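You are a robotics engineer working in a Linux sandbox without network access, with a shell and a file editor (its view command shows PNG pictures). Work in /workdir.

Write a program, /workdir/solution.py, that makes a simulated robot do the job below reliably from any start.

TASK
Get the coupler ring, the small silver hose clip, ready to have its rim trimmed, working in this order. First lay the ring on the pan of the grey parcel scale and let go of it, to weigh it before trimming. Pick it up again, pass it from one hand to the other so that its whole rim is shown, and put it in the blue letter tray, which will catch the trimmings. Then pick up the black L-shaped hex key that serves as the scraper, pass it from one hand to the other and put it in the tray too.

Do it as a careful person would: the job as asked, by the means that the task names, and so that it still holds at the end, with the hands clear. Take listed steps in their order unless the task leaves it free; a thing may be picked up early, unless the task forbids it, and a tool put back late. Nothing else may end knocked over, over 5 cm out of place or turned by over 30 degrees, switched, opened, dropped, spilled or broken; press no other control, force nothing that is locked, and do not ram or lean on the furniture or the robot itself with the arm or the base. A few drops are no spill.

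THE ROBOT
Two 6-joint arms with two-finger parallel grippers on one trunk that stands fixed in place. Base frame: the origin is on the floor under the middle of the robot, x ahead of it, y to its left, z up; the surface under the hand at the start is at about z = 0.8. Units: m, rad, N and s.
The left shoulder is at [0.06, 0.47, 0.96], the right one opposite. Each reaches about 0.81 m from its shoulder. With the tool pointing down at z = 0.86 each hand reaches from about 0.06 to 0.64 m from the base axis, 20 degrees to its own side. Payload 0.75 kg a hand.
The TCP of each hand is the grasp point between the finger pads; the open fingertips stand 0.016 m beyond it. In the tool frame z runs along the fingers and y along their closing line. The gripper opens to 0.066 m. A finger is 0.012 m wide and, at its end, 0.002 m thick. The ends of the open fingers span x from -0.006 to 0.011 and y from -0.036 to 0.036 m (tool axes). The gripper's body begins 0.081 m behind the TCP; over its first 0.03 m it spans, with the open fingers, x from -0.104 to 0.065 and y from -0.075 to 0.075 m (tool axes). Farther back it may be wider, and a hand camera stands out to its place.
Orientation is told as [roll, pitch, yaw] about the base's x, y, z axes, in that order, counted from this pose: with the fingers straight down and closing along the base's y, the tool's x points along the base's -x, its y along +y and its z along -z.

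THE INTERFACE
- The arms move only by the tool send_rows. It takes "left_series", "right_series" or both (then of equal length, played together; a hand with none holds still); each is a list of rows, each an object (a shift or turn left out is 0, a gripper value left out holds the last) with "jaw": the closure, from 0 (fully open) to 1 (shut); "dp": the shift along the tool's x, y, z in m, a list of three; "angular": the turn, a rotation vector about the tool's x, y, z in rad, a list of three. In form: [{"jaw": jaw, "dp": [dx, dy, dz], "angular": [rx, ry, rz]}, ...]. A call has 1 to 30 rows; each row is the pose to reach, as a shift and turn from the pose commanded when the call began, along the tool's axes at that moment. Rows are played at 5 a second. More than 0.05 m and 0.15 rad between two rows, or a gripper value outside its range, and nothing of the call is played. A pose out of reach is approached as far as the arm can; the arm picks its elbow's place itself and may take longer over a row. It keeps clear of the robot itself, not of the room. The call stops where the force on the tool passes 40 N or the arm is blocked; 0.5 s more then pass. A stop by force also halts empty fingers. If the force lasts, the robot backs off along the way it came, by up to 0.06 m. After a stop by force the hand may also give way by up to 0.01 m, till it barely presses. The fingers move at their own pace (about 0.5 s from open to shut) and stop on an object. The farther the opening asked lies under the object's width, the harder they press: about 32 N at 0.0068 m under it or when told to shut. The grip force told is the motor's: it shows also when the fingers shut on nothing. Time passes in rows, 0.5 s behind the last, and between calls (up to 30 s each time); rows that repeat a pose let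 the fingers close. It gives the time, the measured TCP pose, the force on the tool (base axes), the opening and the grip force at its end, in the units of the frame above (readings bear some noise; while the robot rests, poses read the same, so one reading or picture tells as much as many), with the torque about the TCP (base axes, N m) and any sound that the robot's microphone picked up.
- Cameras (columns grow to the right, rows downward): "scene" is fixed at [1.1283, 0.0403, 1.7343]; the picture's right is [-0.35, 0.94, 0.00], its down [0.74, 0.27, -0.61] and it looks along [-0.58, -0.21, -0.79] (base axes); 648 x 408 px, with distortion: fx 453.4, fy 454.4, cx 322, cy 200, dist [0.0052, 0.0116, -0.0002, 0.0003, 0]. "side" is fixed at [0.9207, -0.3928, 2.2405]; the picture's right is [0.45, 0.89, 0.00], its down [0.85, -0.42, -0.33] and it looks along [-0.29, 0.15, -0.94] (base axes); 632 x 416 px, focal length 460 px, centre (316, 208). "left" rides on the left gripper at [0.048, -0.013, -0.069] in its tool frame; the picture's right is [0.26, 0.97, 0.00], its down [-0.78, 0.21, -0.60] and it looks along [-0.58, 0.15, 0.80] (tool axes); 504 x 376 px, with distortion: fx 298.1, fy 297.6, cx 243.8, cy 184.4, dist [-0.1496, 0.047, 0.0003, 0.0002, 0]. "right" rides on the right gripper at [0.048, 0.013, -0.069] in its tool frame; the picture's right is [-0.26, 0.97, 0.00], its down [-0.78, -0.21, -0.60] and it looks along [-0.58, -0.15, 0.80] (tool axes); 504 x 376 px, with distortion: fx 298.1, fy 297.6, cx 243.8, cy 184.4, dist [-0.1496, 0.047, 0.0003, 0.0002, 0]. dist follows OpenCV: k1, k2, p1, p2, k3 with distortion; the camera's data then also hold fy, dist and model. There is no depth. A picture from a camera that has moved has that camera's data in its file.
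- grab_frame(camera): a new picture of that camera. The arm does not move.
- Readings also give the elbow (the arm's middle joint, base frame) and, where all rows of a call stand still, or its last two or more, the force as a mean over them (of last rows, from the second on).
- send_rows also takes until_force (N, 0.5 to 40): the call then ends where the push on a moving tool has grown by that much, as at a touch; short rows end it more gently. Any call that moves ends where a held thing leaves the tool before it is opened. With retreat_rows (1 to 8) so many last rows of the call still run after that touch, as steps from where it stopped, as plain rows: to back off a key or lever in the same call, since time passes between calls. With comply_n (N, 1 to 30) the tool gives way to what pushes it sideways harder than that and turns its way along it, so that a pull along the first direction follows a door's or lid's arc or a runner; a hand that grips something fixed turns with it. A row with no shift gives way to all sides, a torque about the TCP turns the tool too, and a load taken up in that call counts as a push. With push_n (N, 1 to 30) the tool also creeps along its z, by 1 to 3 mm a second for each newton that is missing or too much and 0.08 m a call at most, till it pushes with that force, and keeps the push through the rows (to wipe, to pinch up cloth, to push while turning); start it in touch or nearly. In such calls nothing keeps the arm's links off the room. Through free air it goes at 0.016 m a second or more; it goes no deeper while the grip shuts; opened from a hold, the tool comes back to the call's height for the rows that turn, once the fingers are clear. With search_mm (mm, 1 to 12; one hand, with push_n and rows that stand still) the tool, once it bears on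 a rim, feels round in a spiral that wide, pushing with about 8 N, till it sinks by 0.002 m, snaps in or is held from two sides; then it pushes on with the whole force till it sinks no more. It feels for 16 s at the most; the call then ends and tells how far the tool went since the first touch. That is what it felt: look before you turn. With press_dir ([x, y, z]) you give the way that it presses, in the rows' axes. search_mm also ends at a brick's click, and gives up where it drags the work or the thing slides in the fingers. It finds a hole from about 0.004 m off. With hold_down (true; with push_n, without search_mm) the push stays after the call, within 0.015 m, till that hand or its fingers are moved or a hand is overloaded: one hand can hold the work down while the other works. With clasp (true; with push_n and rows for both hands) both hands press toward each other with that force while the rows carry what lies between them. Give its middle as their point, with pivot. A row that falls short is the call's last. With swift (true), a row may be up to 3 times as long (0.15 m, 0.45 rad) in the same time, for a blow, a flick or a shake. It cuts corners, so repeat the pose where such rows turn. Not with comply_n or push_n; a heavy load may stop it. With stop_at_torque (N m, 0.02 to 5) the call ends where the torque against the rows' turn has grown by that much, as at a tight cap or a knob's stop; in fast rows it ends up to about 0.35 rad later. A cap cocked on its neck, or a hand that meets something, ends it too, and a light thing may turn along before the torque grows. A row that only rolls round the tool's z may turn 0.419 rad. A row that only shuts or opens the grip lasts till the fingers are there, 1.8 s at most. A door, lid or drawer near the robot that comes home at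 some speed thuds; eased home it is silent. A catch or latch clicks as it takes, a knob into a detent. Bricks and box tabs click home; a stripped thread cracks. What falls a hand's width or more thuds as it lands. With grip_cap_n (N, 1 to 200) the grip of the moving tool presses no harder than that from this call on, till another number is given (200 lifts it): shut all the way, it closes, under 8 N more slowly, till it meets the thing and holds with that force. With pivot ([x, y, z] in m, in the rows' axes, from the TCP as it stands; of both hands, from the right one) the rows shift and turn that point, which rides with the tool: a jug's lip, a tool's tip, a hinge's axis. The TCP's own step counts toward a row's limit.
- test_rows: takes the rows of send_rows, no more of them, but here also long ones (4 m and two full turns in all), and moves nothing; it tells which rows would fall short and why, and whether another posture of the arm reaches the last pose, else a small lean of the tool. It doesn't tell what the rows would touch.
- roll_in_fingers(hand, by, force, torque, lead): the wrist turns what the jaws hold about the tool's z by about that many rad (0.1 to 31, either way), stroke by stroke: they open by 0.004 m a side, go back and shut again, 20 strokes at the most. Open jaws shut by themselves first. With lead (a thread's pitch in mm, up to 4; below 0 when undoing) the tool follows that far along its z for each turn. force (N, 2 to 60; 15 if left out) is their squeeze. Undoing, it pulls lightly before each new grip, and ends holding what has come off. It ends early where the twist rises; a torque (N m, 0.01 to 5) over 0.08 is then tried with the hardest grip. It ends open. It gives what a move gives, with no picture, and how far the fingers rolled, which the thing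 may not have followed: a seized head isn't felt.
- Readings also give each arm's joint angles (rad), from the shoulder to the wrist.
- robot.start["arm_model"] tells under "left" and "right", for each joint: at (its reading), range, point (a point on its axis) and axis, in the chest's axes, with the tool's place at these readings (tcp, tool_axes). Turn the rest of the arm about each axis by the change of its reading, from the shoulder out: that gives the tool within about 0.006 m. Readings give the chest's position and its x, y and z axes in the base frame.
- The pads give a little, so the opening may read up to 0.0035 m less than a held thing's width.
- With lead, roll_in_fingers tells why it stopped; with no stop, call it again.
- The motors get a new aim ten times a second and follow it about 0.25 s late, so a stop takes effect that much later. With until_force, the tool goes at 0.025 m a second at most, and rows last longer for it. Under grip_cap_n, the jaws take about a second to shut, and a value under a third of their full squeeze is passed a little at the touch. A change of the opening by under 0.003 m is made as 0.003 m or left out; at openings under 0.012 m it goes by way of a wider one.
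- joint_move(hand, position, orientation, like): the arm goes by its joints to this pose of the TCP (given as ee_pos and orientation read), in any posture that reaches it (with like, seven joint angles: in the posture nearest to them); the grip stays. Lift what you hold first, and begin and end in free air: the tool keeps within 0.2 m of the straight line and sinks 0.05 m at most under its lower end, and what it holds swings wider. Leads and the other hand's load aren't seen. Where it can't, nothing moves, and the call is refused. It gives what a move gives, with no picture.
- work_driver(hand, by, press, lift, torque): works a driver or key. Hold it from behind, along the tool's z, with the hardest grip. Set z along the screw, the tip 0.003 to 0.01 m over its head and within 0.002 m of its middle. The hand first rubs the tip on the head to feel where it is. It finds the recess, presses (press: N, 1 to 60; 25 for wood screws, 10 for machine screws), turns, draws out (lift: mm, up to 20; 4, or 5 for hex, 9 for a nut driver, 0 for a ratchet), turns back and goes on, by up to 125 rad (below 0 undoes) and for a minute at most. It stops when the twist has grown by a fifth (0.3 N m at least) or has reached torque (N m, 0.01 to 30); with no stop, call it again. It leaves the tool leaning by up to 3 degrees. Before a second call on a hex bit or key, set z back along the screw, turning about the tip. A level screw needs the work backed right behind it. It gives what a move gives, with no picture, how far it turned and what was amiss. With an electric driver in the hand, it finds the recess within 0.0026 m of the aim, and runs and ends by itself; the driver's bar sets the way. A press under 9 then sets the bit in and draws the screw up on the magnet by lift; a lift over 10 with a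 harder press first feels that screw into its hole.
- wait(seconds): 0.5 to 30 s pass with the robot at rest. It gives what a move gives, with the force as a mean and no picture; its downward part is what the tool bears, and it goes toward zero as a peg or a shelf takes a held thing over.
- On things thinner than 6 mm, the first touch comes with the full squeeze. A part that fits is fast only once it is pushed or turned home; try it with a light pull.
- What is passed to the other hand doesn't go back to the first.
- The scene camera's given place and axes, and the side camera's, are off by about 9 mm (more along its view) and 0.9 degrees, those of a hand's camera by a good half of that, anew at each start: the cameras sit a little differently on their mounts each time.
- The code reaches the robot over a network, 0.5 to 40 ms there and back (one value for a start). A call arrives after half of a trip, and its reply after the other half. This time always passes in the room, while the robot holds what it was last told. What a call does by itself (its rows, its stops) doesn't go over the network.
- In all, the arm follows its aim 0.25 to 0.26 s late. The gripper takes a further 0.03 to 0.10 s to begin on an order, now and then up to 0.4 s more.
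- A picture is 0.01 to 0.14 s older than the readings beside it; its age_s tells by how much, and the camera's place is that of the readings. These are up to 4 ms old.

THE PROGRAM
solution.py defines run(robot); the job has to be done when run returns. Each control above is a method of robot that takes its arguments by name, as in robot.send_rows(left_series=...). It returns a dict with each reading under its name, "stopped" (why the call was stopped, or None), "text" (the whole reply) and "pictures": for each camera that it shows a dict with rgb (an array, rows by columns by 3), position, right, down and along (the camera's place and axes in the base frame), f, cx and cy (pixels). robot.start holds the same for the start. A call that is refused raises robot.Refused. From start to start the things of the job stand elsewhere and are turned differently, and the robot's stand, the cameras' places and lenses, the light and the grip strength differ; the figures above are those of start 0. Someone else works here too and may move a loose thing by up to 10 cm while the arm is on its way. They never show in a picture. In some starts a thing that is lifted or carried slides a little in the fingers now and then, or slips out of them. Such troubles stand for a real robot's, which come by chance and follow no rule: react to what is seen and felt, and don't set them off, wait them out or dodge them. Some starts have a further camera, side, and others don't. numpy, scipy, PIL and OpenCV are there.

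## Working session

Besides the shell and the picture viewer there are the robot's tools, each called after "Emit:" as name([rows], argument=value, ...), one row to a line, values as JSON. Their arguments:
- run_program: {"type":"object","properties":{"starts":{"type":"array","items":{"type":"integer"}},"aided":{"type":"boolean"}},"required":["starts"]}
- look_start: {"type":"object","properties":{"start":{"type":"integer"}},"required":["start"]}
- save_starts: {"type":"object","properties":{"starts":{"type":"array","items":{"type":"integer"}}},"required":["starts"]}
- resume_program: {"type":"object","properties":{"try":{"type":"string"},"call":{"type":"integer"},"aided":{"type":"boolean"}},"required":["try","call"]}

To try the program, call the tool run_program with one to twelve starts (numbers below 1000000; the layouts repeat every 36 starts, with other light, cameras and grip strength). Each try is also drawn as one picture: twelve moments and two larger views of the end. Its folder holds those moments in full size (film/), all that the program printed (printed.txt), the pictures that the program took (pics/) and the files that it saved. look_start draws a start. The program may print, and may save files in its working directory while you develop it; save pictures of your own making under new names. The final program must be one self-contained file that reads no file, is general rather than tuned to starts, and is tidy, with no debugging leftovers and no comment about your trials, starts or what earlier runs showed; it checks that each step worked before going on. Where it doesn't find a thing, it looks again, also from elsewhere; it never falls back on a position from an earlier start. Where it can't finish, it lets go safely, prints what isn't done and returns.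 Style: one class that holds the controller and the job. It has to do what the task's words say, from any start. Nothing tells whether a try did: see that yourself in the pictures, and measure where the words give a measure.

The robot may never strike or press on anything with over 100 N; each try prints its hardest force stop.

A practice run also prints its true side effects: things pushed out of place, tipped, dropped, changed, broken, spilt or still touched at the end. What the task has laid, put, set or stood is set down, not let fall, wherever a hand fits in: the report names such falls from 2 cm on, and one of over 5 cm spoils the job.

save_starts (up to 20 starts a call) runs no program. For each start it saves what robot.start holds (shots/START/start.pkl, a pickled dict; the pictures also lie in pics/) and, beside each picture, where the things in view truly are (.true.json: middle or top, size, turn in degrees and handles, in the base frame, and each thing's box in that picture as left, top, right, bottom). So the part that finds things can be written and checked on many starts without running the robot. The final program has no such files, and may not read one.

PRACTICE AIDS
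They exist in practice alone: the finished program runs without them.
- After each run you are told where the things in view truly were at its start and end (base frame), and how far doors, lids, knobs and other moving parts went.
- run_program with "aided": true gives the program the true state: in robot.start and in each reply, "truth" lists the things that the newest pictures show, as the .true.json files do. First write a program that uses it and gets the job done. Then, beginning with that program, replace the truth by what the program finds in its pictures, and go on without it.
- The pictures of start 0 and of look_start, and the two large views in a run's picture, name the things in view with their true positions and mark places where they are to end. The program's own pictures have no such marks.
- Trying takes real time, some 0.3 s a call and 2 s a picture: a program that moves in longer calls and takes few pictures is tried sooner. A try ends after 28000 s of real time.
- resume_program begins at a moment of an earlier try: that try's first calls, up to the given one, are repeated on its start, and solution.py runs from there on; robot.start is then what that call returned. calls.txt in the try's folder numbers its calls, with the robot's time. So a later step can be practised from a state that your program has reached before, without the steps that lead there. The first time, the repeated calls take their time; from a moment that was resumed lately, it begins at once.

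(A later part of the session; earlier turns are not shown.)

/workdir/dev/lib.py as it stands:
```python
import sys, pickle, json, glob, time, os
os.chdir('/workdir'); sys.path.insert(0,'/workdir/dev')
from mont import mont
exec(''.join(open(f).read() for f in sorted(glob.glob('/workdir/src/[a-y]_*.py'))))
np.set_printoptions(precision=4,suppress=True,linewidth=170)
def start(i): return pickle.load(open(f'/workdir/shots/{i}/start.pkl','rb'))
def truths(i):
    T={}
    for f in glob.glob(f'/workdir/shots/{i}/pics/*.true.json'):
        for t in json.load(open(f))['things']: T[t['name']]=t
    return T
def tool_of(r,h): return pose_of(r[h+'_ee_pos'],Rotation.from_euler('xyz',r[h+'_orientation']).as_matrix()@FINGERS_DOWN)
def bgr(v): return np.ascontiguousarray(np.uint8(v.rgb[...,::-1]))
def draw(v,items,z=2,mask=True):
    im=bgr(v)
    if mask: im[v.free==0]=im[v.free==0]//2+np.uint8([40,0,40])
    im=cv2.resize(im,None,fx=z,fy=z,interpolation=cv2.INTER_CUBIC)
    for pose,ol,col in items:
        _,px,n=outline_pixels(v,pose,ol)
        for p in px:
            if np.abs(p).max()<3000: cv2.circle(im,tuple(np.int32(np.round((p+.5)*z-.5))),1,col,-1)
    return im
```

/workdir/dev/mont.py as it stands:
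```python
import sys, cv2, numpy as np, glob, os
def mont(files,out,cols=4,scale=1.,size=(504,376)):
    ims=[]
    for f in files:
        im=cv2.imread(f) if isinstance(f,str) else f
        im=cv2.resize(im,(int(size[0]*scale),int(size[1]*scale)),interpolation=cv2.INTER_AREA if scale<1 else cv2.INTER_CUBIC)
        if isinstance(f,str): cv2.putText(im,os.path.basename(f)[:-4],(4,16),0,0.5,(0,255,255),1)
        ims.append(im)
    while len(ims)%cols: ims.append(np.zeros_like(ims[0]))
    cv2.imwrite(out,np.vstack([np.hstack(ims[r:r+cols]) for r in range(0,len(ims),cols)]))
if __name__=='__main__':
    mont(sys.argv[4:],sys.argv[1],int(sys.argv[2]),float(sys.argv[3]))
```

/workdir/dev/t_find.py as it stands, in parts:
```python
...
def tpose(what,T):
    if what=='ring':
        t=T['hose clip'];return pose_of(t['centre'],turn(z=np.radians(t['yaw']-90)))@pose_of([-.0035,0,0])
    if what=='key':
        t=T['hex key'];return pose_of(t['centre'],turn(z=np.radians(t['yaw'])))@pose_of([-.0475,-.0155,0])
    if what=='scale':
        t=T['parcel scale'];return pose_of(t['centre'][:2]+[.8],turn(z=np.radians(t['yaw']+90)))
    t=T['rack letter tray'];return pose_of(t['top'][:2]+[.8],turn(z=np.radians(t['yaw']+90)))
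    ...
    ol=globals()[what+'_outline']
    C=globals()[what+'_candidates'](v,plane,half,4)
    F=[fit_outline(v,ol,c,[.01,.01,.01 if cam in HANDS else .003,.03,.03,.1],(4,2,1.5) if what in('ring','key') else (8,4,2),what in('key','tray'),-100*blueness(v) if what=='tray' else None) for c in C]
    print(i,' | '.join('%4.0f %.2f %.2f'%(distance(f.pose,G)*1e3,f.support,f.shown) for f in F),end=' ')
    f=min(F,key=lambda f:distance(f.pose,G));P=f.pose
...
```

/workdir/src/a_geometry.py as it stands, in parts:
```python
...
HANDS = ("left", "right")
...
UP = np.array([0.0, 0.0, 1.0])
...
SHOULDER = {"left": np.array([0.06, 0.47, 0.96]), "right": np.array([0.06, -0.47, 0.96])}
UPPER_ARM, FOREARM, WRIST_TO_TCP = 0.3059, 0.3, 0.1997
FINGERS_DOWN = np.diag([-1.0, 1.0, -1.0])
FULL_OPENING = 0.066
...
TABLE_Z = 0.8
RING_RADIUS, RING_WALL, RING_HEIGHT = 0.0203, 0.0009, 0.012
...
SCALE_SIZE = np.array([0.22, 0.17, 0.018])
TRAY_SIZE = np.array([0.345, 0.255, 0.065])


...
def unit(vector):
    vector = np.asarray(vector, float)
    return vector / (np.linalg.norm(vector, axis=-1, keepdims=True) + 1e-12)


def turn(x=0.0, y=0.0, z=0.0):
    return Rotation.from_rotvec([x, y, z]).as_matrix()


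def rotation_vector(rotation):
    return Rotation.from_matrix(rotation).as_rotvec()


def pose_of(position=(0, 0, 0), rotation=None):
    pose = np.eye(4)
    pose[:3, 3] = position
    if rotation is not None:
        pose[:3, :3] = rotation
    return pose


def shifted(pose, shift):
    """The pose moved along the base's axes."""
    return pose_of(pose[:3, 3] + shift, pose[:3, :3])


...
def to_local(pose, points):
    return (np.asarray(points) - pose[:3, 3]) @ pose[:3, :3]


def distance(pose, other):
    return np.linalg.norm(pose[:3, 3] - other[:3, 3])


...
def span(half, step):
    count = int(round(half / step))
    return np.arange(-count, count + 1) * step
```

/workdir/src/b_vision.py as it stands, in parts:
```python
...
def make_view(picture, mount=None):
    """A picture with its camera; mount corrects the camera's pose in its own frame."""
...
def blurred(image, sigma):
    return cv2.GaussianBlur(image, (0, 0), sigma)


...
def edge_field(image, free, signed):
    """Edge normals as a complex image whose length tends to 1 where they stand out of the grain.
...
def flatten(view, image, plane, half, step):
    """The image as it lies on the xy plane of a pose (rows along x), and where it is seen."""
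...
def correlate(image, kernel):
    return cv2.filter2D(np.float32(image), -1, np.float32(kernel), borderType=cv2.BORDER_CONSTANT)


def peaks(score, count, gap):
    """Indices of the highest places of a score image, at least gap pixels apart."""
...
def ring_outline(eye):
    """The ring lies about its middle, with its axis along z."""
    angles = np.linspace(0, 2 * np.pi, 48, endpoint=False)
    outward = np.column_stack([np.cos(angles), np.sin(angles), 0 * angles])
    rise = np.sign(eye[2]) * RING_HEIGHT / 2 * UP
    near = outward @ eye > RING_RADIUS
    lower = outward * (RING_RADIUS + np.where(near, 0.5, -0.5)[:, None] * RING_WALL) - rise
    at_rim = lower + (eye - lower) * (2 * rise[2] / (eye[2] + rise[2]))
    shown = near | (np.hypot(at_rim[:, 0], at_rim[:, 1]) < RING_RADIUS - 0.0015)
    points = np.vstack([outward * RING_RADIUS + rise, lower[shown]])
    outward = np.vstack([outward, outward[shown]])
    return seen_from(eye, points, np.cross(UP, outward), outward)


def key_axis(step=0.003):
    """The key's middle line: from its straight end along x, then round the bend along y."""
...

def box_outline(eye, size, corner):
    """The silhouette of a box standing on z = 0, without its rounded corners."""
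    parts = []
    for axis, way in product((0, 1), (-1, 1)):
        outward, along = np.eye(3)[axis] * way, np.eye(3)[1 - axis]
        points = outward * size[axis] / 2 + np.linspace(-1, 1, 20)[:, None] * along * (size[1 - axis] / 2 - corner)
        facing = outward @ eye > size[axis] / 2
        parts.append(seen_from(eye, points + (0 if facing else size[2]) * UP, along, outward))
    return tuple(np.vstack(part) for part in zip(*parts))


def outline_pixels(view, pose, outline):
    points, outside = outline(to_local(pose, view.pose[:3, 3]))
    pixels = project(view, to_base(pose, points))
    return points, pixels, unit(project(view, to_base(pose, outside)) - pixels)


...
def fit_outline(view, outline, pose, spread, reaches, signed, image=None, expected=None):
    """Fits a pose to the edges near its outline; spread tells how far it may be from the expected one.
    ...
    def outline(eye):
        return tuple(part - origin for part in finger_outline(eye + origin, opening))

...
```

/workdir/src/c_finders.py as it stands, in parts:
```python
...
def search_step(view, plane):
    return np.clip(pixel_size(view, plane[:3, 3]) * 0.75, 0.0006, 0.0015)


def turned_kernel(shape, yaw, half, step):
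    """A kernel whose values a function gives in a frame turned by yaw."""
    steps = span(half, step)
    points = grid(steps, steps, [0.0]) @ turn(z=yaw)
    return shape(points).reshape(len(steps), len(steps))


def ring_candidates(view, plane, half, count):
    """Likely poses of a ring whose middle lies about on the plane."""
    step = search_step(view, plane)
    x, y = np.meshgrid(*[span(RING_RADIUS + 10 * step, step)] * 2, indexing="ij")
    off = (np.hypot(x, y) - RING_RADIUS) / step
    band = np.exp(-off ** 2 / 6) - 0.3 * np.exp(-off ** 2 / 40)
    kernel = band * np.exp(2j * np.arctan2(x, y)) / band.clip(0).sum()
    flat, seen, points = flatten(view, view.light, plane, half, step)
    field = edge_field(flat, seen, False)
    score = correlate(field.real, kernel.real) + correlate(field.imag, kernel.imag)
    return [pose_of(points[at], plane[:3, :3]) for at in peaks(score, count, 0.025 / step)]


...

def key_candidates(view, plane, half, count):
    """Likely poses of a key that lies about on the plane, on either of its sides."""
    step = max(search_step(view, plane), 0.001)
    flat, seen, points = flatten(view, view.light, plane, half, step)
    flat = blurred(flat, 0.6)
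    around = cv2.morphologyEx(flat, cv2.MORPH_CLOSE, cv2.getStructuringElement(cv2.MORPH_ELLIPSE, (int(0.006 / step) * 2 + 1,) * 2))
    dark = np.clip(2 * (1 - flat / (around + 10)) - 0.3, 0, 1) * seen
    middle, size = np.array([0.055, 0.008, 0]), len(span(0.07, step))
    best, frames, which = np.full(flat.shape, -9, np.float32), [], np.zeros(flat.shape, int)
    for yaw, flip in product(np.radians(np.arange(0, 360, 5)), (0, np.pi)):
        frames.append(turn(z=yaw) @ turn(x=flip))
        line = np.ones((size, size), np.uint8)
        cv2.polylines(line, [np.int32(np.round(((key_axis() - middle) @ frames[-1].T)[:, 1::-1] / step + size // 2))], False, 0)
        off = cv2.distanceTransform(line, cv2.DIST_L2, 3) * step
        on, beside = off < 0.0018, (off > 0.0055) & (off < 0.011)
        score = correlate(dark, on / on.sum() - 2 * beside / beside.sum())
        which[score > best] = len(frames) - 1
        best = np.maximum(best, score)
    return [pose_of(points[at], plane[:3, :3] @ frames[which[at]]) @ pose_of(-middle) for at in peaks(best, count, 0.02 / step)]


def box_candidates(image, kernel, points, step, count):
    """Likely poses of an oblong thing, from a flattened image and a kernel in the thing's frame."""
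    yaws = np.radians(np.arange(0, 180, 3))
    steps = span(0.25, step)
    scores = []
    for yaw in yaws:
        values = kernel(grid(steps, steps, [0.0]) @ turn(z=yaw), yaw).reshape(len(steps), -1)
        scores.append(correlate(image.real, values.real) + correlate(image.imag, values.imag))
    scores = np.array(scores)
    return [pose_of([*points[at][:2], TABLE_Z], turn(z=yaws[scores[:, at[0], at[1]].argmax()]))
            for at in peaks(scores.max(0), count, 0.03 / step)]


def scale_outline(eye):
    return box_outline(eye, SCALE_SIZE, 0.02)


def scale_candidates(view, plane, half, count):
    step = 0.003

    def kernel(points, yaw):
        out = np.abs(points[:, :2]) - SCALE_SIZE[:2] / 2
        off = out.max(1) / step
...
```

View /workdir/v/a.png

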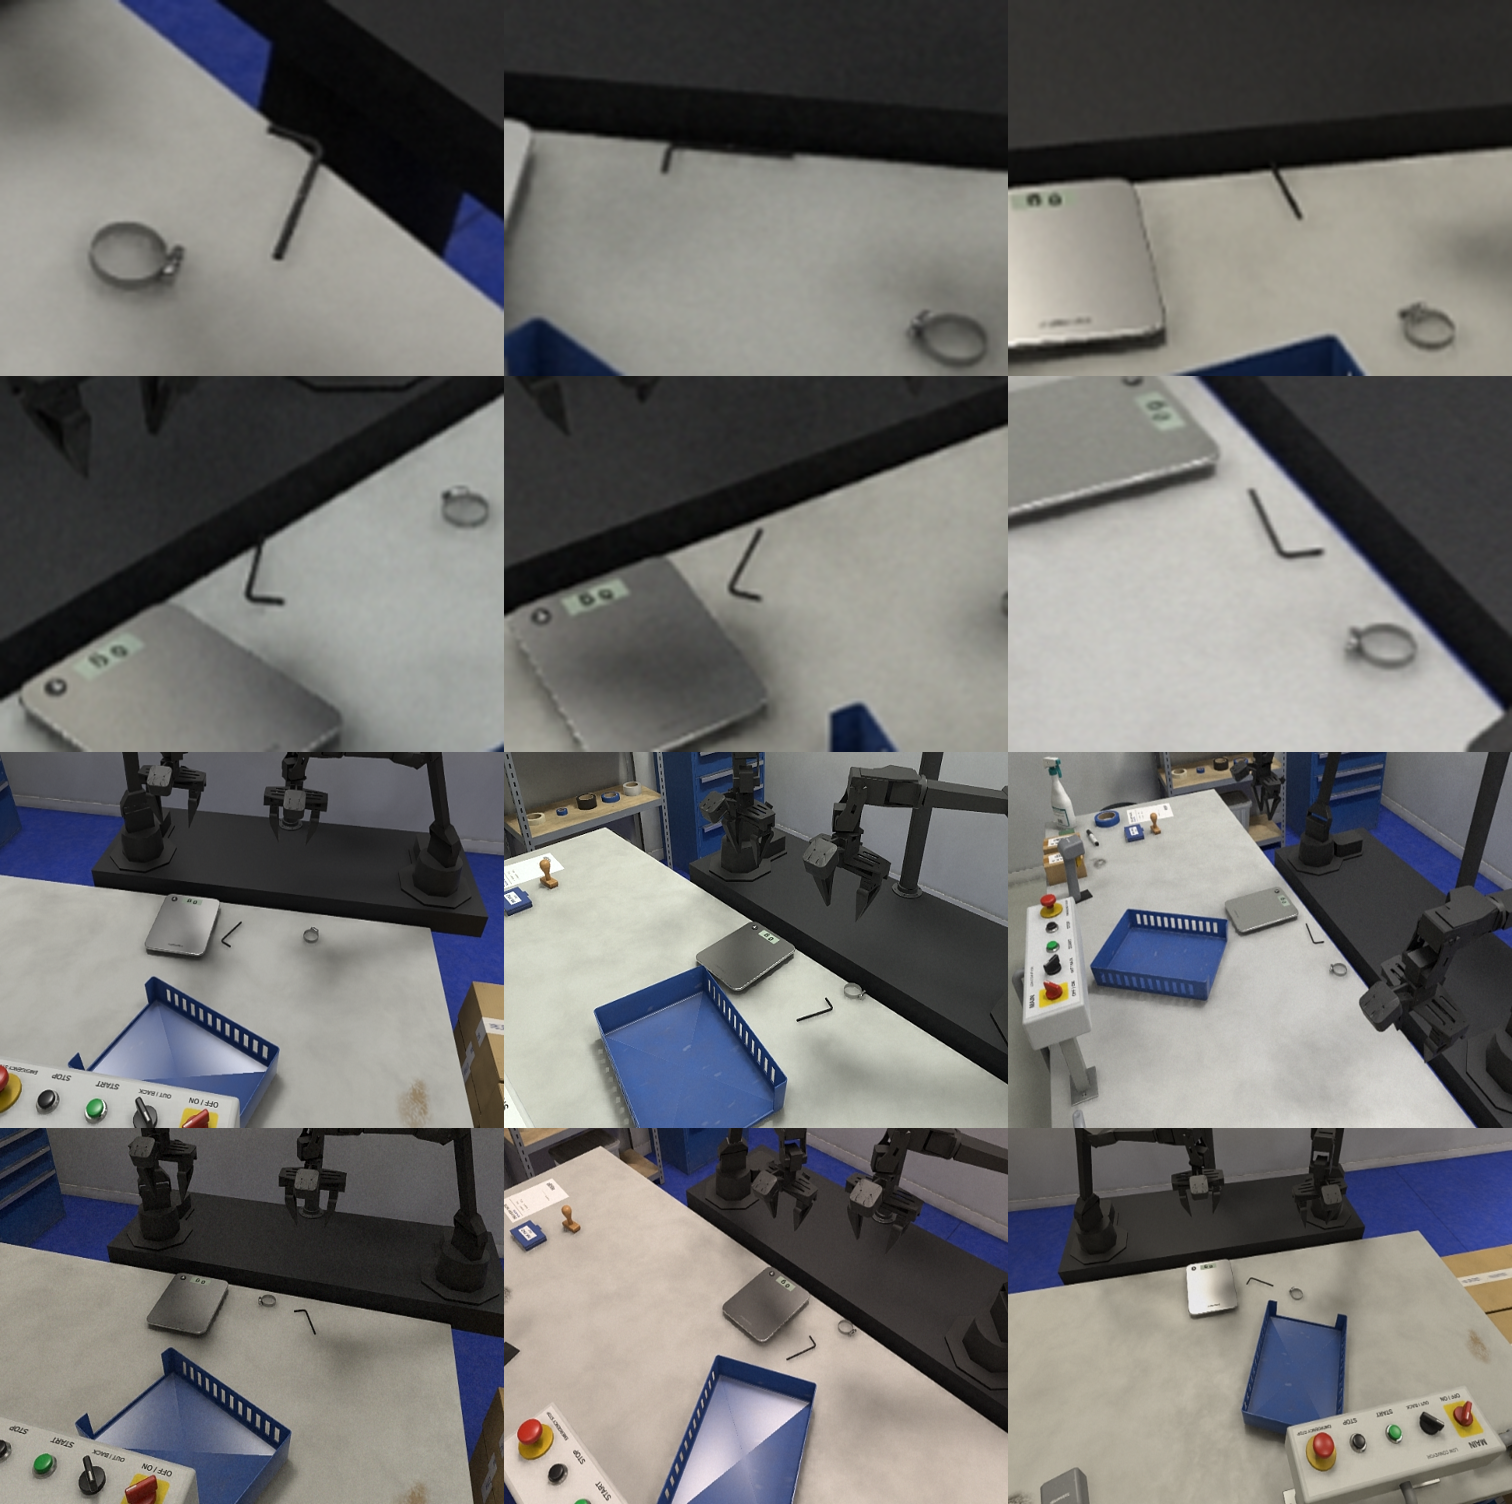

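```bash
cd /workdir; python3 - <<'EOF'
s=open('src/b_vision.py').read()
s=s.replace('''def box_outline(eye, size, corner):
    """The silhouette of a box standing on z = 0, without its rounded corners."""
    parts = []
    for axis, way in product((0, 1), (-1, 1)):''','''def box_outline(eye, size, heights):
    """The silhouette of a box on z = 0 with sides of these heights, without its corners."""
    parts = []
    for (axis, way), height in zip(product((0, 1), (-1, 1)), heights):''').replace("(size[1 - axis] / 2 - corner)","(size[1 - axis] / 2 - 0.02)").replace("(0 if facing else size[2]) * UP","(0 if facing else height) * UP")
s=s.replace('''def outline_pixels''','''def scale_outline(eye):
    return box_outline(eye, SCALE_SIZE, [SCALE_SIZE[2]] * 4)


def tray_outline(eye):
    return box_outline(eye, TRAY_SIZE, [TRAY_LIP] + [TRAY_SIZE[2]] * 3)


def outline_pixels''')
s=s.replace('''    points = np.vstack([outward * RING_RADIUS + rise, lower[shown]])''','''    shown &= np.linalg.norm(np.cross(unit(lower - eye), unit(outward * RING_RADIUS + rise - eye)), axis=1) > 0.012
    points = np.vstack([outward * RING_RADIUS + rise, lower[shown]])''')
open('src/b_vision.py','w').write(s)
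s=open('src/a_geometry.py').read()
s=s.replace("TRAY_SIZE = np.array([0.345, 0.255, 0.065])","TRAY_SIZE = np.array([0.345, 0.255, 0.065])\nTRAY_LIP = 0.012")
open('src/a_geometry.py','w').write(s)
s=open('src/c_finders.py').read()
a=s.index('def turned_kernel');b=s.index('def ring_candidates');s=s[:a]+s[b:]
s=s[:s.index('def box_candidates')]+'''def box_candidates(view, image, outline, plane, half, signed, count):
    """Likely poses of a box that stands on the plane, by the edges of its silhouette."""
    step, size = 0.004, 161
    flat, seen, points = flatten(view, blurred(image, 0.7), plane, half, step)
    field = edge_field(flat, seen, signed)
    yaws, scores = np.radians(np.arange(0, 360 if signed else 180, 3)), []
    for yaw in yaws:
        eye = to_local(plane, view.pose[:3, 3])
        on, outside = (part @ turn(z=yaw).T for part in outline(eye @ turn(z=yaw)))
        on, outside = ((eye + (part - eye) * eye[2] / (eye[2] - part[:, 2:]))[:, :2] for part in (on, outside))
        kernel = np.zeros((size, size), complex)
        np.add.at(kernel, tuple(np.clip(np.int32(np.round(on / step)) + size // 2, 0, size - 1).T),
                  (unit(outside - on) @ [1j, 1]) ** (1 if signed else 2))
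        scores.append(sum(correlate(part(field), blurred(part(kernel).copy(), 1.0)) for part in (np.real, np.imag)))
    scores = np.array(scores)
    return [pose_of(points[at], turn(z=yaws[scores[:, at[0], at[1]].argmax()])) for at in peaks(scores.max(0), count, 5)]


def find_box(view, image, outline, centre, half, signed):
    """The best fit of a box on the table within half of the centre."""
    spread = [0.02, 0.02, 0.003, 0.01, 0.01, 0.1]
    margin = np.add(half, 0.22)
    fits = [fit_outline(view, outline, pose, spread, (6, 3, 2), signed, image)
            for pose in box_candidates(view, image, outline, pose_of([*centre[:2], TABLE_Z]), margin, signed, 10)]
    fits = [fit for fit in fits if np.all(np.abs(fit.pose[:2, 3] - centre[:2]) < np.add(half, 0.02))]
    return max(fits, key=lambda fit: fit.support * fit.shown ** 0.5, default=None)


def not_blue(view):
    """An image in which blue things are dark, with their slots filled."""
    red, green, blue = np.moveaxis(blurred(view.rgb, 0.6), 2, 0)
    share = np.clip((blue - (red + green) / 2) / (blue + 15), 0, 0.3)
    return 300 * (0.3 - cv2.morphologyEx(share, cv2.MORPH_CLOSE, np.ones((5, 5))))

'''
s=s.replace('''    middle, size = np.array([0.055''','''    bright = (1 - dark) * np.clip(4 * flat / np.percentile(flat, 75) - 1.6, 0, 1) * seen
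    middle, size = np.array([0.055''').replace("score = correlate(dark, on / on.sum() - 2 * beside / beside.sum())","score = correlate(dark, on / on.sum() - 2 * beside / beside.sum()) - correlate(bright, on / on.sum())")
open('src/c_finders.py','w').write(s)
EOF
cat > dev/t_box.py <<'EOF'
exec(open('/workdir/dev/t_find.py').read().split("ims=[]")[0])
ims=[];out=[]
for i in range(36):
    s=start(i);v=make_view(s['pictures'][cam]);G=tpose(what,truths(i));t0=time.time()
    if what=='scale': f=find_box(v,v.light,scale_outline,np.array([.4,0]),(.2,.5),False)
    else:
        f=find_box(v,not_blue(v),tray_outline,np.array([.65,0]),(.25,.45),True)
        f=find_box(v,not_blue(v),tray_outline,f.pose[:2,3],(.1,.1),True)
    P=f.pose;a=np.degrees(np.arctan2(P[1,0],P[0,0])-np.arctan2(G[1,0],G[0,0]));m=180 if what=='scale' else 360
    out.append('%d: %.2f %s y%.0f'%(i,f.support,np.int32(((P-G)[:2,3]*1e3).round(0)),(a+m/2)%m-m/2))
    ims.append(draw(v,[(f.pose,globals()[what+'_outline'],(0,255,0))],1))
print(' | '.join(out),time.time()-t0);pickle.dump(ims,open('v/ims.pkl','wb'))
EOF
python3 dev/t_box.py scale scene; python3 dev/t_box.py tray scene; python3 dev/t_find.py key scene | awk '$2>70 || $3<0.75';  python3 dev/t_find.py key left | awk '$2>40 || $3<0.8 || /up -1/'; python3 dev/t_find.py ring left | awk '{print $1,$3,$(NF-3)}' | tr '\n' '|'
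```

```text
0: 0.82 [-6  2] y0 | 1: 0.70 [-15   5] y1 | 2: 0.80 [-20 -21] y0 | 3: 0.77 [-7 -2] y-0 | 4: 0.78 [-8 -7] y0 | 5: 0.52 [43 25] y-0 | 6: 0.85 [20  1] y0 | 7: 0.73 [27 10] y-1 | 8: 0.70 [3 7] y-0 | 9: 0.84 [-13  12] y-2 | 10: 0.84 [-42 -32] y1 | 11: 0.76 [20 14] y-0 | 12: 0.80 [-55  -2] y-0 | 13: 0.83 [-43 -43] y-0 | 14: 0.66 [-7 -3] y0 | 15: 0.74 [ 20 -17] y1 | 16: 0.74 [-31 -46] y-1 | 17: 0.80 [15 15] y-1 | 18: 0.80 [-13  -7] y1 | 19: 0.80 [-15  -8] y1 | 20: 0.75 [-6 12] y0 | 21: 0.78 [-16   0] y0 | 22: 0.75 [ 2 -4] y-1 | 23: 0.66 [-25 -11] y0 | 24: 0.85 [26  0] y1 | 25: 0.80 [ 7 33] y1 | 26: 0.77 [23  5] y1 | 27: 0.66 [20 -5] y0 | 28: 0.68 [-4  8] y1 | 29: 0.76 [-14  13] y1 | 30: 0.77 [ -5 -16] y-0 | 31: 0.73 [ 12 -18] y2 | 32: 0.69 [4 1] y-0 | 33: 0.73 [ -5 -15] y-0 | 34: 0.72 [-28 -24] y0 | 35: 0.71 [11  0] y-0 0.8556876182556152
0: 0.64 [-9  3] y-0 | 1: 0.58 [-18  -1] y0 | 2: 0.74 [-13 -13] y-0 | 3: 0.91 [ -8 -12] y-0 | 4: 0.89 [-12  -3] y0 | 5: 0.68 [26 26] y-0 | 6: 0.90 [11 13] y0 | 7: 0.51 [25 -3] y2 | 8: 0.75 [-4 -7] y-0 | 9: 0.77 [-15  -6] y-1 | 10: 0.82 [-23 -22] y1 | 11: 0.49 [11  6] y-5 | 12: 0.90 [-41  -1] y-1 | 13: 0.94 [-26 -33] y0 | 14: 0.67 [-1  9] y-2 | 15: 0.75 [ 11 -19] y0 | 16: 0.81 [ -7 -29] y0 | 17: 0.85 [ 8 -1] y-1 | 18: 0.60 [-12   0] y0 | 19: 0.72 [-9  5] y1 | 20: 0.90 [ 1 18] y0 | 21: 0.58 [-9  6] y-0 | 22: 0.62 [-5  4] y-1 | 23: 0.90 [-13  -8] y0 | 24: 0.76 [-15 -21] y-178 | 25: 0.50 [26 56] y-89 | 26: 0.88 [ 8 18] y1 | 27: 0.68 [1 3] y-0 | 28: 0.90 [ 2 11] y0 | 29: 0.92 [-7 26] y1 | 30: 0.58 [ -9 -10] y-0 | 31: 0.85 [19  0] y0 | 32: 0.55 [-9 -1] y-0 | 33: 0.89 [ -3 -18] y0 | 34: 0.91 [-10 -25] y0 | 35: 0.90 [ 9 -4] y0 2.34482741355896
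9  247 0.61 1.00 |  351 0.52 1.00 |  247 0.40 1.00 |  253 0.40 1.00 [  13. -247.    1.] yaw 156 up -1 3.2s
10  368 0.40 1.00 |  378 0.49 1.00 |  497 0.42 1.00 |  401 0.47 1.00 [ 203. -307.   -0.] yaw -178 up 1 3.2s
11   35 0.62 1.00 |  510 0.57 1.00 |  595 0.56 1.00 |  115 0.53 1.00 [32.  1. 13.] yaw -1 up 1 3.1s
26  614 0.63 1.00 |  701 0.63 1.00 |   19 0.68 1.00 |  319 0.58 1.00 [18.  6.  0.] yaw 0 up 1 3.2s
0  137 0.79 0.71 |  124 0.62 0.92 |  131 0.55 0.63 |  129 0.73 0.54 [ -26. -122.    2.] yaw 147 up -1 1.7s
17   56 0.62 1.00 |   56 0.83 0.70 |   47 0.84 0.72 |   33 0.89 0.61 [20. 25. -6.] yaw -2 up 1 1.7s
21  117 0.73 0.77 |   60 0.51 1.00 |  105 0.71 0.62 |   68 0.59 1.00 [  4. -60.   0.] yaw -107 up -1 1.8s
31  138 0.74 0.78 |  129 0.58 1.00 |  133 0.75 0.62 |  128 0.79 0.53 [  41. -121.    1.] yaw -19 up 1 1.7s
0 0.60 0|2 0.57 -7|4 0.66 1|6 0.59 6|7 0.65 65|8 0.65 6|9 0.61 -3|10 0.66 25|11 0.65 3|12 0.60 15|15 0.30 -5|16 0.70 -13|17 0.57 2|20 0.46 142|21 0.53 -85|22 0.69 -2|23 0.52 -12|25 0.43 34|27 0.57 -1|30 0.67 -1|31 0.67 5|32 0.49 -6|33 0.64 0|34 0.67 4|35 0.65 10|
```

```bash
cd /workdir; python3 - <<'EOF'
exec(open('/workdir/dev/lib.py').read())
ims=pickle.load(open('v/ims.pkl','rb'))
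out=[]
for i in (25,7,11,32,30,21):
    s=start(i);v=make_view(s['pictures']['scene'])
    f=find_box(v,not_blue(v),tray_outline,np.array([.65,0]),(.25,.45),True)
    f=find_box(v,not_blue(v),tray_outline,f.pose[:2,3],(.1,.1),True)
    out.append(draw(v,[(f.pose,tray_outline,(0,255,0))],1))
for i in (25,7,11):
    v=make_view(start(i)['pictures']['scene']);out.append(cv2.cvtColor(np.uint8(not_blue(v)*2.5),cv2.COLOR_GRAY2BGR))
mont(out,'v/a.png',3,1,(560,352))
EOF
```

```text
(no output)
```

View /workdir/v/a.png

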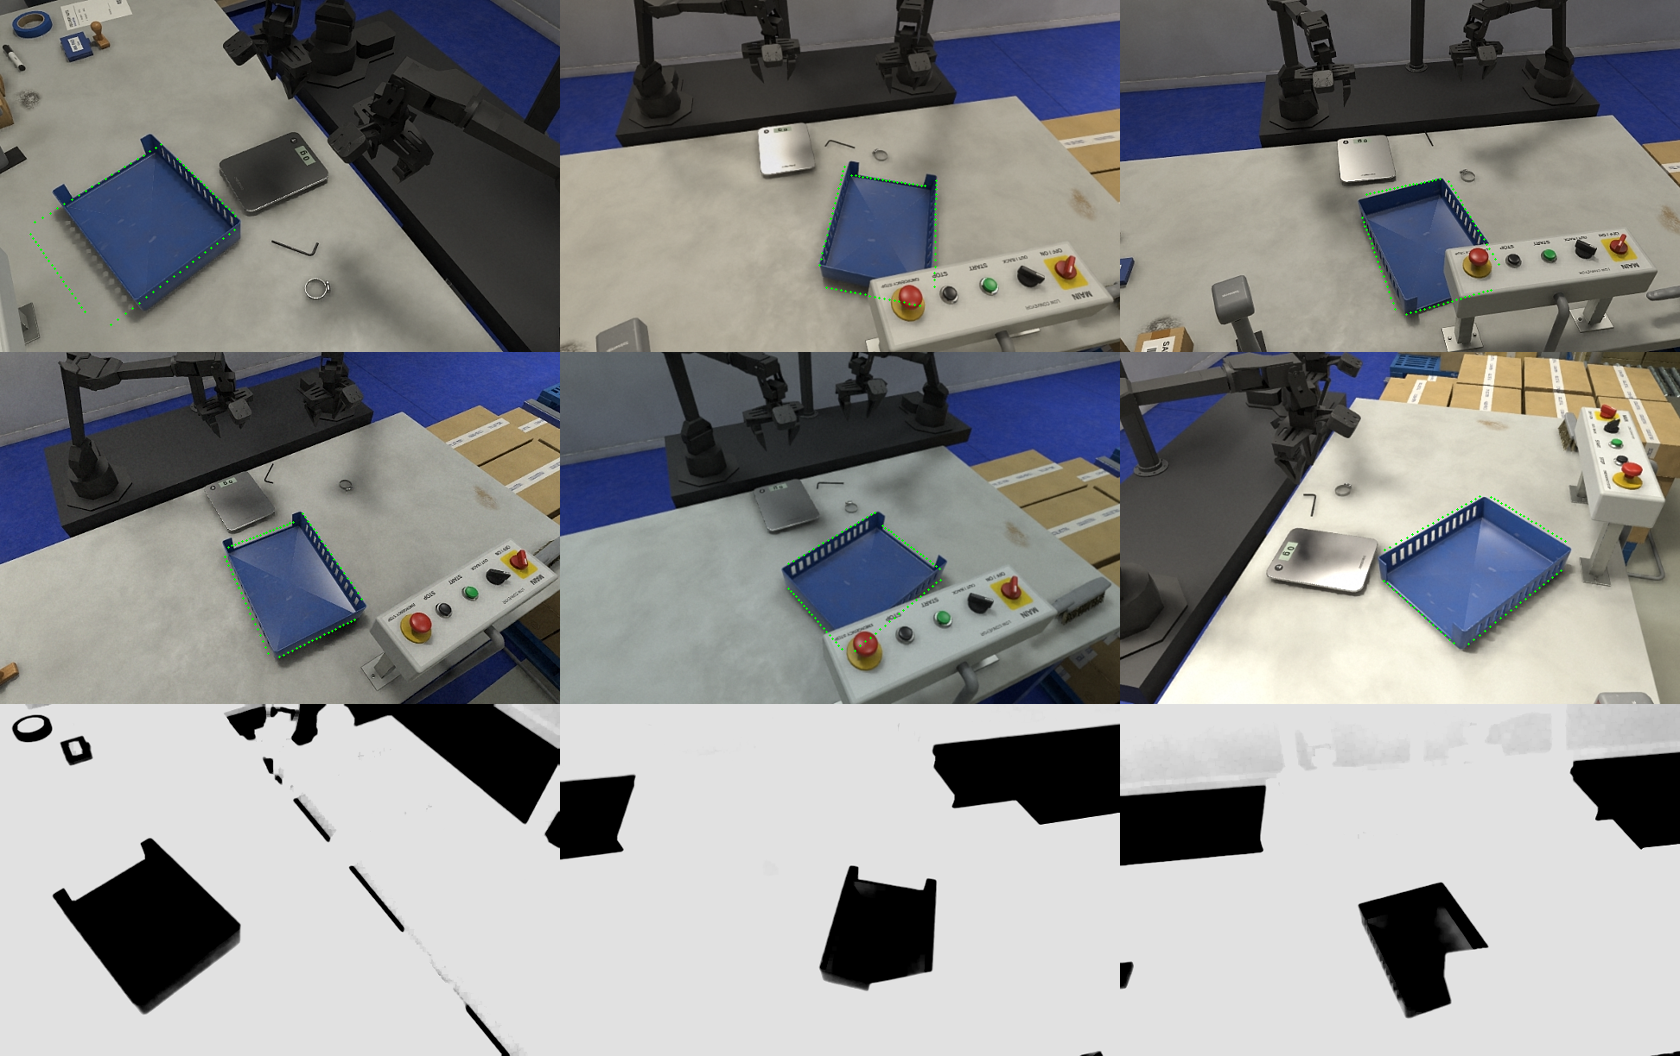

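```bash
cd /workdir; python3 - <<'EOF'
sys_argv=None
import sys; sys.argv=['','tray','scene']
exec(open('/workdir/dev/t_find.py').read().split("ims=[]")[0])
D=[]
for i in range(36):
    if i in(24,25):continue
    v=make_view(start(i)['pictures']['scene']);im=not_blue(v)
    f=find_box(v,im,tray_outline,tpose('tray',truths(i))[:2,3],(.06,.06),True);D.append((v,im,f.pose))
def sc(x):
    global TRAY_SIZE,TRAY_LIP
    TRAY_SIZE=np.array(x[:3]);TRAY_LIP=x[3]
    return np.mean([fit_outline(v,tray_outline,p,[.02,.02,.01,.01,.01,.1],(6,3,2),True,im).support for v,im,p in D])
x=np.array([.345,.255,.065,.012]);b=sc(x)
for st in(.004,.002):
  for rep in range(2):
    for k in range(4):
        for d in(-st,st):
            while True:
                y=x.copy();y[k]+=d;c=sc(y)
                if c>b:x,b=y,c
                else:break
  print(x,b)
EOF
```

```text
[0.345 0.251 0.065 0.004] 0.8736209375941588
[0.343 0.251 0.065 0.004] 0.8805696824966617
```

```bash
cd /workdir; sed -i 's/TRAY_SIZE = np.array(\[0.345, 0.255, 0.065\])/TRAY_SIZE = np.array([0.343, 0.251, 0.065])/; s/TRAY_LIP = 0.012/TRAY_LIP = 0.004/' src/a_geometry.py
python3 - <<'EOF'
s=open('/workdir/src/c_finders.py').read()
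a=s.index('def key_candidates');b=s.index('def box_candidates')
s=s[:a]+'''def key_candidates(view, plane, half, count):
    """Likely poses of a key that lies about on the plane, on either of its sides, with their scores.

    A key is a dark line that stops at both ends; parts of it may be lost against a dark ground.
    """
    step = max(search_step(view, plane), 0.001)
    flat, seen, points = flatten(view, view.light, plane, half, step)
    flat = blurred(flat, 0.6)
    disc = cv2.getStructuringElement(cv2.MORPH_ELLIPSE, (int(0.006 / step) * 2 + 1,) * 2)
    around = cv2.morphologyEx(flat, cv2.MORPH_CLOSE, disc)
    ground = np.percentile(flat[seen > 0], 75) + 1 if seen.any() else 255
    line = np.clip(3 * (1 - flat / (around + 1)) - 0.4, 0, 1) * np.clip(4 * around / ground - 1, 0, 1) * seen
    bright = (1 - line) * np.clip(4 * flat / ground - 1.8, 0, 1) * seen
    middle, size = np.array([0.055, 0.008, 0]), len(span(0.08, step))
    axis = key_axis() - middle
    past_ends = [axis[0] - [[0.006, 0, 0], [0.02, 0, 0]], axis[-1] + [[0, 0.006, 0], [0, 0.02, 0]]]

    def distance_to(curves, frame):
        image = np.ones((size, size), np.uint8)
        cv2.polylines(image, [np.int32(np.round((c @ frame.T)[:, 1::-1] / step + size // 2)) for c in curves], False, 0)
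        return cv2.distanceTransform(image, cv2.DIST_L2, 3) * step

    frames = [turn(z=yaw) @ turn(x=flip) for yaw, flip in product(np.radians(np.arange(0, 360, 5)), (0, np.pi))]
    best, which = np.full(flat.shape, -9, np.float32), np.zeros(flat.shape, int)
    for index, frame in enumerate(frames):
        off = distance_to([axis], frame)
        on, beside, past = off < 0.0016, (off > 0.006) & (off < 0.012), distance_to(past_ends, frame) < 0.003
        score = correlate(line - bright, on / on.sum()) - correlate(line, 2 * beside / beside.sum() + past / past.sum())
        which[score > best] = index
        best = np.maximum(best, score)
    return [(pose_of(points[at], plane[:3, :3] @ frames[which[at]]) @ pose_of(-middle), best[at])
            for at in peaks(best, count, 0.02 / step)]


'''+s[b:]
s=s.replace("return [pose_of(points[at], plane[:3, :3]) for at in peaks(score, count, 0.025 / step)]","return [(pose_of(points[at], plane[:3, :3]), score[at]) for at in peaks(score, count, 0.025 / step)]").replace('"""Likely poses of a ring whose middle lies about on the plane."""','"""Likely poses of a ring whose middle lies about on the plane, with their scores."""')
open('/workdir/src/c_finders.py','w').write(s)
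s=open('/workdir/dev/t_find.py').read()
s=s.replace("C=globals()[what+'_candidates'](v,plane,half,4)","C,S=zip(*globals()[what+'_candidates'](v,plane,half,3))")
a=s.index("    print(i,' | '");b=s.index("    ims.append")
s=s[:a]+"    print('%d:'%i,'/'.join('%.0f %.2f %.2f'%(distance(f.pose,G)*1e3,sc,f.support) for f,sc in list(zip(F,S))[:2]),end=' | ')\n"+s[b:]
open('/workdir/dev/t_find.py','w').write(s)
EOF
python3 dev/t_box.py tray scene; for a in "key scene" "key left" "ring scene" "ring left"; do echo; echo $a; python3 dev/t_find.py $a; done
```

```text
0: 0.83 [-9  7] y0 | 1: 0.92 [-19  -1] y0 | 2: 0.71 [-16 -17] y-0 | 3: 0.91 [ -7 -10] y-1 | 4: 0.89 [-11  -2] y-1 | 5: 0.69 [23 25] y0 | 6: 0.94 [13 10] y-0 | 7: 0.62 [16  1] y1 | 8: 0.91 [-2 -6] y-0 | 9: 0.91 [-15  -3] y-1 | 10: 0.82 [-21 -21] y0 | 11: 0.62 [14 12] y-2 | 12: 0.89 [-39   0] y-1 | 13: 0.87 [-24 -29] y1 | 14: 0.88 [-1  8] y-1 | 15: 0.91 [ 13 -22] y0 | 16: 0.53 [ -9 -28] y0 | 17: 0.93 [10  0] y-1 | 18: 0.73 [-17  -7] y1 | 19: 0.89 [-9  3] y1 | 20: 0.91 [-4 14] y1 | 21: 0.92 [-9  4] y0 | 22: 0.82 [-7  1] y-0 | 23: 0.92 [-14  -8] y0 | 24: 0.91 [18 -3] y1 | 25: 0.64 [ 0 26] y0 | 26: 0.93 [10 18] y1 | 27: 0.92 [2 3] y-0 | 28: 0.90 [4 9] y0 | 29: 0.93 [-8 23] y1 | 30: 0.75 [-13 -11] y-0 | 31: 0.90 [19 -2] y0 | 32: 0.85 [-7  6] y-0 | 33: 0.95 [ -4 -16] y0 | 34: 0.92 [-10 -21] y0 | 35: 0.79 [ 7 -4] y-0 2.4528584480285645

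key scene
0: 13 0.83 0.82/97 0.32 0.61 | 1: 17 0.97 0.89/93 0.46 0.68 | 2: 23 0.91 0.82/476 0.43 0.65 | 3: 9 0.80 0.85/87 0.52 0.47 | 4: 17 0.76 0.80/79 0.35 0.56 | 5: 35 0.89 0.84/73 0.38 0.64 | 6: 19 0.92 0.80/227 0.58 0.55 | 7: 26 0.79 0.83/147 0.43 0.63 | 8: 4 0.96 0.88/95 0.38 0.69 | 9: 12 0.64 0.68/15 0.50 0.63 | 10: 219 0.28 0.58/37 0.25 0.43 | 11: 27 0.60 0.59/38 0.48 0.60 | 12: 50 0.98 0.85/399 0.47 0.40 | 13: 66 0.77 0.85/489 0.31 0.56 | 14: 7 0.79 0.82/89 0.32 0.62 | 15: 27 0.94 0.80/67 0.43 0.50 | 16: 37 0.99 0.90/96 0.48 0.67 | 17: 17 0.82 0.86/123 0.39 0.49 | 18: 22 0.96 0.87/523 0.43 0.60 | 19: 15 0.94 0.83/81 0.39 0.60 | 20: 12 0.95 0.89/103 0.45 0.68 | 21: 10 0.79 0.84/297 0.45 0.57 | 22: 4 0.89 0.80/576 0.49 0.61 | 23: 15 0.83 0.87/133 0.41 0.51 | 24: 24 0.90 0.82/173 0.45 0.54 | 25: 29 0.95 0.89/190 0.64 0.49 | 26: 19 0.78 0.68/100 0.50 0.52 | 27: 14 0.95 0.77/102 0.42 0.57 | 28: 7 0.96 0.79/99 0.42 0.57 | 29: 24 0.95 0.83/438 0.44 0.53 | 30: 17 0.77 0.89/722 0.45 0.61 | 31: 22 0.93 0.84/557 0.55 0.59 | 32: 6 0.92 0.78/89 0.52 0.64 | 33: 15 0.94 0.86/105 0.41 0.64 | 34: 29 0.95 0.89/243 0.48 0.59 | 35: 7 0.85 0.84/92 0.29 0.62 | 
key left
0: 125 0.67 0.62/140 0.53 0.67 | 1: 24 0.98 0.87/115 0.42 0.62 | 2: 17 0.86 0.88/66 0.67 0.61 | 3: 7 0.67 0.91/96 0.55 0.66 | 4: 18 0.68 0.91/74 0.40 0.88 | 5: 12 0.69 0.91/139 0.57 0.89 | 6: 18 0.84 0.90/54 0.63 0.75 | 9: 9 0.33 0.90/10 0.24 0.75 | 14: 11 0.80 0.92/133 0.41 0.57 | 15: 30 0.78 0.92/94 0.56 0.56 | 16: 6 0.89 0.92/91 0.43 0.66 | 17: 55 0.59 0.62/33 0.56 0.89 | 18: 14 0.98 0.88/89 0.44 0.64 | 19: 15 0.89 0.91/101 0.59 0.88 | 21: 7 0.79 0.91/60 0.67 0.50 | 23: 16 0.95 0.92/92 0.43 0.68 | 24: 35 0.78 0.86/125 0.34 0.63 | 25: 7 0.98 0.91/185 0.70 0.56 | 27: 11 0.84 0.89/141 0.67 0.50 | 28: 13 0.86 0.90/114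 0.66 0.61 | 29: 10 0.95 0.93/89 0.40 0.64 | 31: 138 0.56 0.74/129 0.54 0.58 | 33: 17 0.93 0.92/175 0.42 0.86 | 34: 18 0.93 0.90/36 0.43 0.59 | 
ring scene
0: 10 0.44 0.58/147 0.35 0.51 | 1: 17 0.50 0.59/264 0.30 0.41 | 2: 15 0.47 0.63/459 0.33 0.42 | 3: 7 0.42 0.57/359 0.33 0.39 | 4: 13 0.41 0.53/502 0.38 0.53 | 5: 40 0.49 0.65/326 0.26 0.33 | 6: 20 0.47 0.63/342 0.27 0.37 | 7: 30 0.45 0.61/388 0.37 0.52 | 8: 5 0.40 0.57/745 0.32 0.49 | 9: 10 0.51 0.74/381 0.31 0.41 | 10: 27 0.45 0.67/533 0.34 0.40 | 11: 21 0.38 0.52/411 0.33 0.47 | 12: 39 0.39 0.56/496 0.34 0.37 | 13: 55 0.48 0.66/475 0.33 0.36 | 14: 6 0.42 0.54/370 0.35 0.41 | 15: 25 0.47 0.56/224 0.32 0.40 | 16: 25 0.39 0.66/409 0.34 0.48 | 17: 22 0.38 0.58/75 0.26 0.37 | 18: 20 0.49 0.65/315 0.31 0.41 | 19: 14 0.58 0.68/230 0.35 0.45 | 20: 10 0.49 0.72/542 0.27 0.21 | 21: 14 0.47 0.66/104 0.28 0.37 | 22: 11 0.45 0.55/252 0.33 0.38 | 23: 17 0.53 0.70/247 0.35 0.49 | 24: 29 0.51 0.64/285 0.30 0.36 | 25: 28 0.36 0.63/369 0.31 0.39 | 26: 22 0.49 0.64/425 0.33 0.45 | 27: 27 0.36 0.46/367 0.31 0.40 | 28: 7 0.53 0.61/323 0.29 0.39 | 29: 19 0.45 0.66/192 0.28 0.40 | 30: 19 0.42 0.60/338 0.34 0.45 | 31: 24 0.47 0.56/223 0.34 0.44 | 32: 5 0.50 0.55/226 0.29 0.38 | 33: 11 0.44 0.62/210 0.29 0.32 | 34: 22 0.39 0.62/417 0.31 0.36 | 35: 9 0.53 0.70/745 0.32 0.43 | 
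ring left
0: 7 0.44 0.60/111 0.12 0.14 | 2: 7 0.38 0.57/139 0.10 0.11 | 4: 19 0.45 0.66/125 0.17 0.33 | 6: 17 0.37 0.59/76 0.17 0.31 | 7: 9 0.34 0.65/186 0.15 0.13 | 8: 24 0.34 0.65/164 0.19 0.33 | 9: 13 0.43 0.61/185 0.11 0.15 | 10: 20 0.49 0.66/176 0.11 0.20 | 11: 16 0.41 0.65/148 0.10 0.11 | 12: 28 0.46 0.60/163 0.18 0.20 | 15: 115 0.23 0.30/154 0.21 0.23 | 16: 5 0.38 0.70/147 0.14 0.26 | 17: 25 0.35 0.57/83 0.12 0.14 | 20: 4 0.43 0.46/131 0.17 0.16 | 21: 4 0.30 0.53/83 0.12 0.39 | 22: 7 0.33 0.69/154 0.14 0.63 | 23: 25 0.32 0.52/178 0.22 0.44 | 25: 18 0.52 0.43/104 0.17 0.31 | 27: 9 0.35 0.57/126 0.14 0.26 | 30: 10 0.48 0.67/137 0.16 0.20 | 31: 33 0.34 0.67/136 0.09 0.13 | 32: 9 0.39 0.49/34 0.08 0.09 | 33: 23 0.43 0.64/196 0.15 0.39 | 34: 22 0.36 0.67/81 0.11 0.36 | 35: 13 0.32 0.65/156 0.12 0.19 | 
```

```bash
cd /workdir; cat > src/a_kinematics.py <<'EOF'

# ---------------------------------------------------------------- the arms
# Joint angles: waist, upper arm's rise, elbow, forearm roll, wrist bend, hand roll.

def wrist_vector(hand, poses):
    return poses[..., :3, 3] - WRIST_TO_TCP * poses[..., :3, 2] - SHOULDER[hand]


def joints_for(hand, poses):
    """Joint angles, elbow up, for one tool pose or many."""
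    def angle_about(axis, start, end):
        return np.arctan2((np.cross(start, end) * axis).sum(-1), (start * end).sum(-1))

    wrist, fingers = wrist_vector(hand, poses), poses[..., :3, 2]
    waist = np.arctan2(wrist[..., 1], wrist[..., 0])
    rise = np.arcsin(unit(wrist)[..., 2])
    length = np.clip(np.linalg.norm(wrist, axis=-1), 0.05, UPPER_ARM + FOREARM - 1e-6)
    upper = rise + np.arccos((UPPER_ARM ** 2 + length ** 2 - FOREARM ** 2) / (2 * UPPER_ARM * length))
    fore = rise - np.arccos((FOREARM ** 2 + length ** 2 - UPPER_ARM ** 2) / (2 * FOREARM * length))
    forearm = np.stack([np.cos(waist) * np.cos(fore), np.sin(waist) * np.cos(fore), np.sin(fore)], -1)
    hinge = unit(np.cross(forearm, fingers))
    return np.stack([waist, upper, fore - upper, angle_about(forearm, np.cross(UP, wrist), hinge),
                     np.arccos(np.clip((forearm * fingers).sum(-1), -1, 1)),
                     angle_about(fingers, hinge, poses[..., :3, 1])], -1)


def pose_for(hand, joints):
    waist, upper, elbow, forearm_roll, bend, roll = joints
    upper_arm = turn(z=waist) @ turn(y=-upper)
    forearm = upper_arm @ turn(y=-elbow)
    tool = forearm @ turn(x=forearm_roll) @ turn(y=bend + np.pi / 2) @ turn(z=roll)
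    return pose_of(SHOULDER[hand] + UPPER_ARM * upper_arm[:, 0] + FOREARM * forearm[:, 0] + WRIST_TO_TCP * tool[:, 2], tool)


def pulled_in(hand, pose):
    """The pose, drawn level towards the shoulder as far as the arm needs to reach it."""
    wrist = wrist_vector(hand, pose)
    level = wrist * [1, 1, 0]
    excess = np.linalg.norm(level) - np.sqrt(max(MAX_STRETCH ** 2 - wrist[2] ** 2, 0.0))
    return shifted(pose, -unit(level) * max(excess, 0.0))


def tool_rotation(heading, tilt=0.0, lean=0.0):
    """Fingers down with the camera behind them, tilted towards the heading, leant to its left."""
    return turn(z=heading) @ turn(y=-tilt) @ turn(x=lean) @ FINGERS_DOWN

EOF
sed -i 's/^FINGERS_DOWN = /MAX_STRETCH = 0.6025\nFINGERS_DOWN = /' src/a_geometry.py
python3 - <<'EOF'
exec(open('/workdir/dev/lib.py').read())
s=start(0)
for h in HANDS:
    T=tool_of(s,h)@pose_of([0,0,0],turn(.3,.2,.5));q=joints_for(h,T);print(q,np.abs(pose_for(h,q)-T).max())
    print(joints_for(h,tool_of(s,h)),s[h+'_joint angles'])
print(s['arm_model']['left']['range'],s['arm_model']['left']['at'])
EOF
cat > dev/p3.py <<'EOF'
def run(robot):
    h='left';r=robot.start
    A=pose_of(r[h+'_ee_pos'],Rotation.from_euler('xyz',r[h+'_orientation']).as_matrix()@FINGERS_DOWN)
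    robot.send_rows(right_series=[{'dp':[0,-.04*k,0]} for k in range(1,6)])
    def test(poses,jaw=None):
        rows=[]
        for P in poses:
            D=np.linalg.inv(A)@P;rows.append({'dp':list(D[:3,3]),'angular':list(rotation_vector(D[:3,:3]))})
            if jaw is not None: rows[-1]['jaw']=jaw
        return robot.test_rows(left_series=rows)['text']
    import re
    def first(t):
        m=re.search(r'row (\d+)',t);return int(m.group(1)) if m and 'fall short' in t else None
    Ls=np.arange(.598,.6059,.0005)
    t=test([pose_of(SHOULDER[h]+L*unit([.5,-.6,.06])+[0,0,-WRIST_TO_TCP],tool_rotation(0)) for L in Ls]);print('stretch',first(t) and Ls[first(t)-1],t[:400])
    for jaw in (0.,.15,.75):
        if jaw: robot.send_rows(left_series=[{'jaw':jaw}])
        for hd in (0,-20,-40,-60,-90,-120,-150,-180+20):
            xs=np.arange(.32,.17,-.005)[:30]
            t=test([pose_of([x,.1,.815],tool_rotation(np.radians(hd))) for x in xs]);k=first(t)
            print('jaw',jaw,'heading',hd,'first short x',k and round(xs[k-1],3),t[:160] if hd==0 else '')
    for x in (.1,.15,.18):
        zs=np.arange(.96,.81,-.005)[:30];t=test([pose_of([x,.1,z],tool_rotation(0)) for z in zs]);k=first(t);print('x',x,'first short z',k and round(zs[k-1],3))
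    t=test([pose_of(A[:3,3],A[:3,:3]@turn(z=a)) for a in np.r_[.5,1,1.5,np.arange(1.7,2.2,.02)]]);print(joints_for(h,A),t[:300])
    r=robot.joint_move(hand=h,position=[.3,.1,1.],orientation=[0,0,0]);print(r['text'][:600],r['stopped'])
    r=robot.joint_move(hand=h,position=list(r['left_ee_pos']),orientation=list(r['left_orientation']));print(r['text'][:300],r['stopped'])
EOF
cat src/a_geometry.py src/a_kinematics.py dev/p3.py > solution.py
```

```text
[-0.9487  0.9222 -0.8103 -0.3529  1.6508 -0.4777] 4.978240042419202e-13
[-1.0893  0.8529 -0.6544  0.0012  1.7823 -1.087 ] [1.089, 0.522, 0.0, 0.85, 0.0, 1.784, 1.087]
[ 0.6584  1.2352 -0.8535 -0.0316  2.3156  1.1462] 7.263079027097774e-13
[ 0.6422  1.4715 -1.0986  0.0019  1.9511  0.6429] [0.642, -0.096, 0.0, 1.292, 0.002, 1.953, 0.642]
[[-3.05433, 3.05433], [-1.81514, 1.22173], [0.0, 0.0], [0.03491, 3.10669], [-3.05433, 3.05433], [-1.8326, 2.19911], [-3.05433, 3.05433]] [1.08891, 0.52203, 0.0, 0.84998, 0.00017, 1.78355, 1.08699]
```

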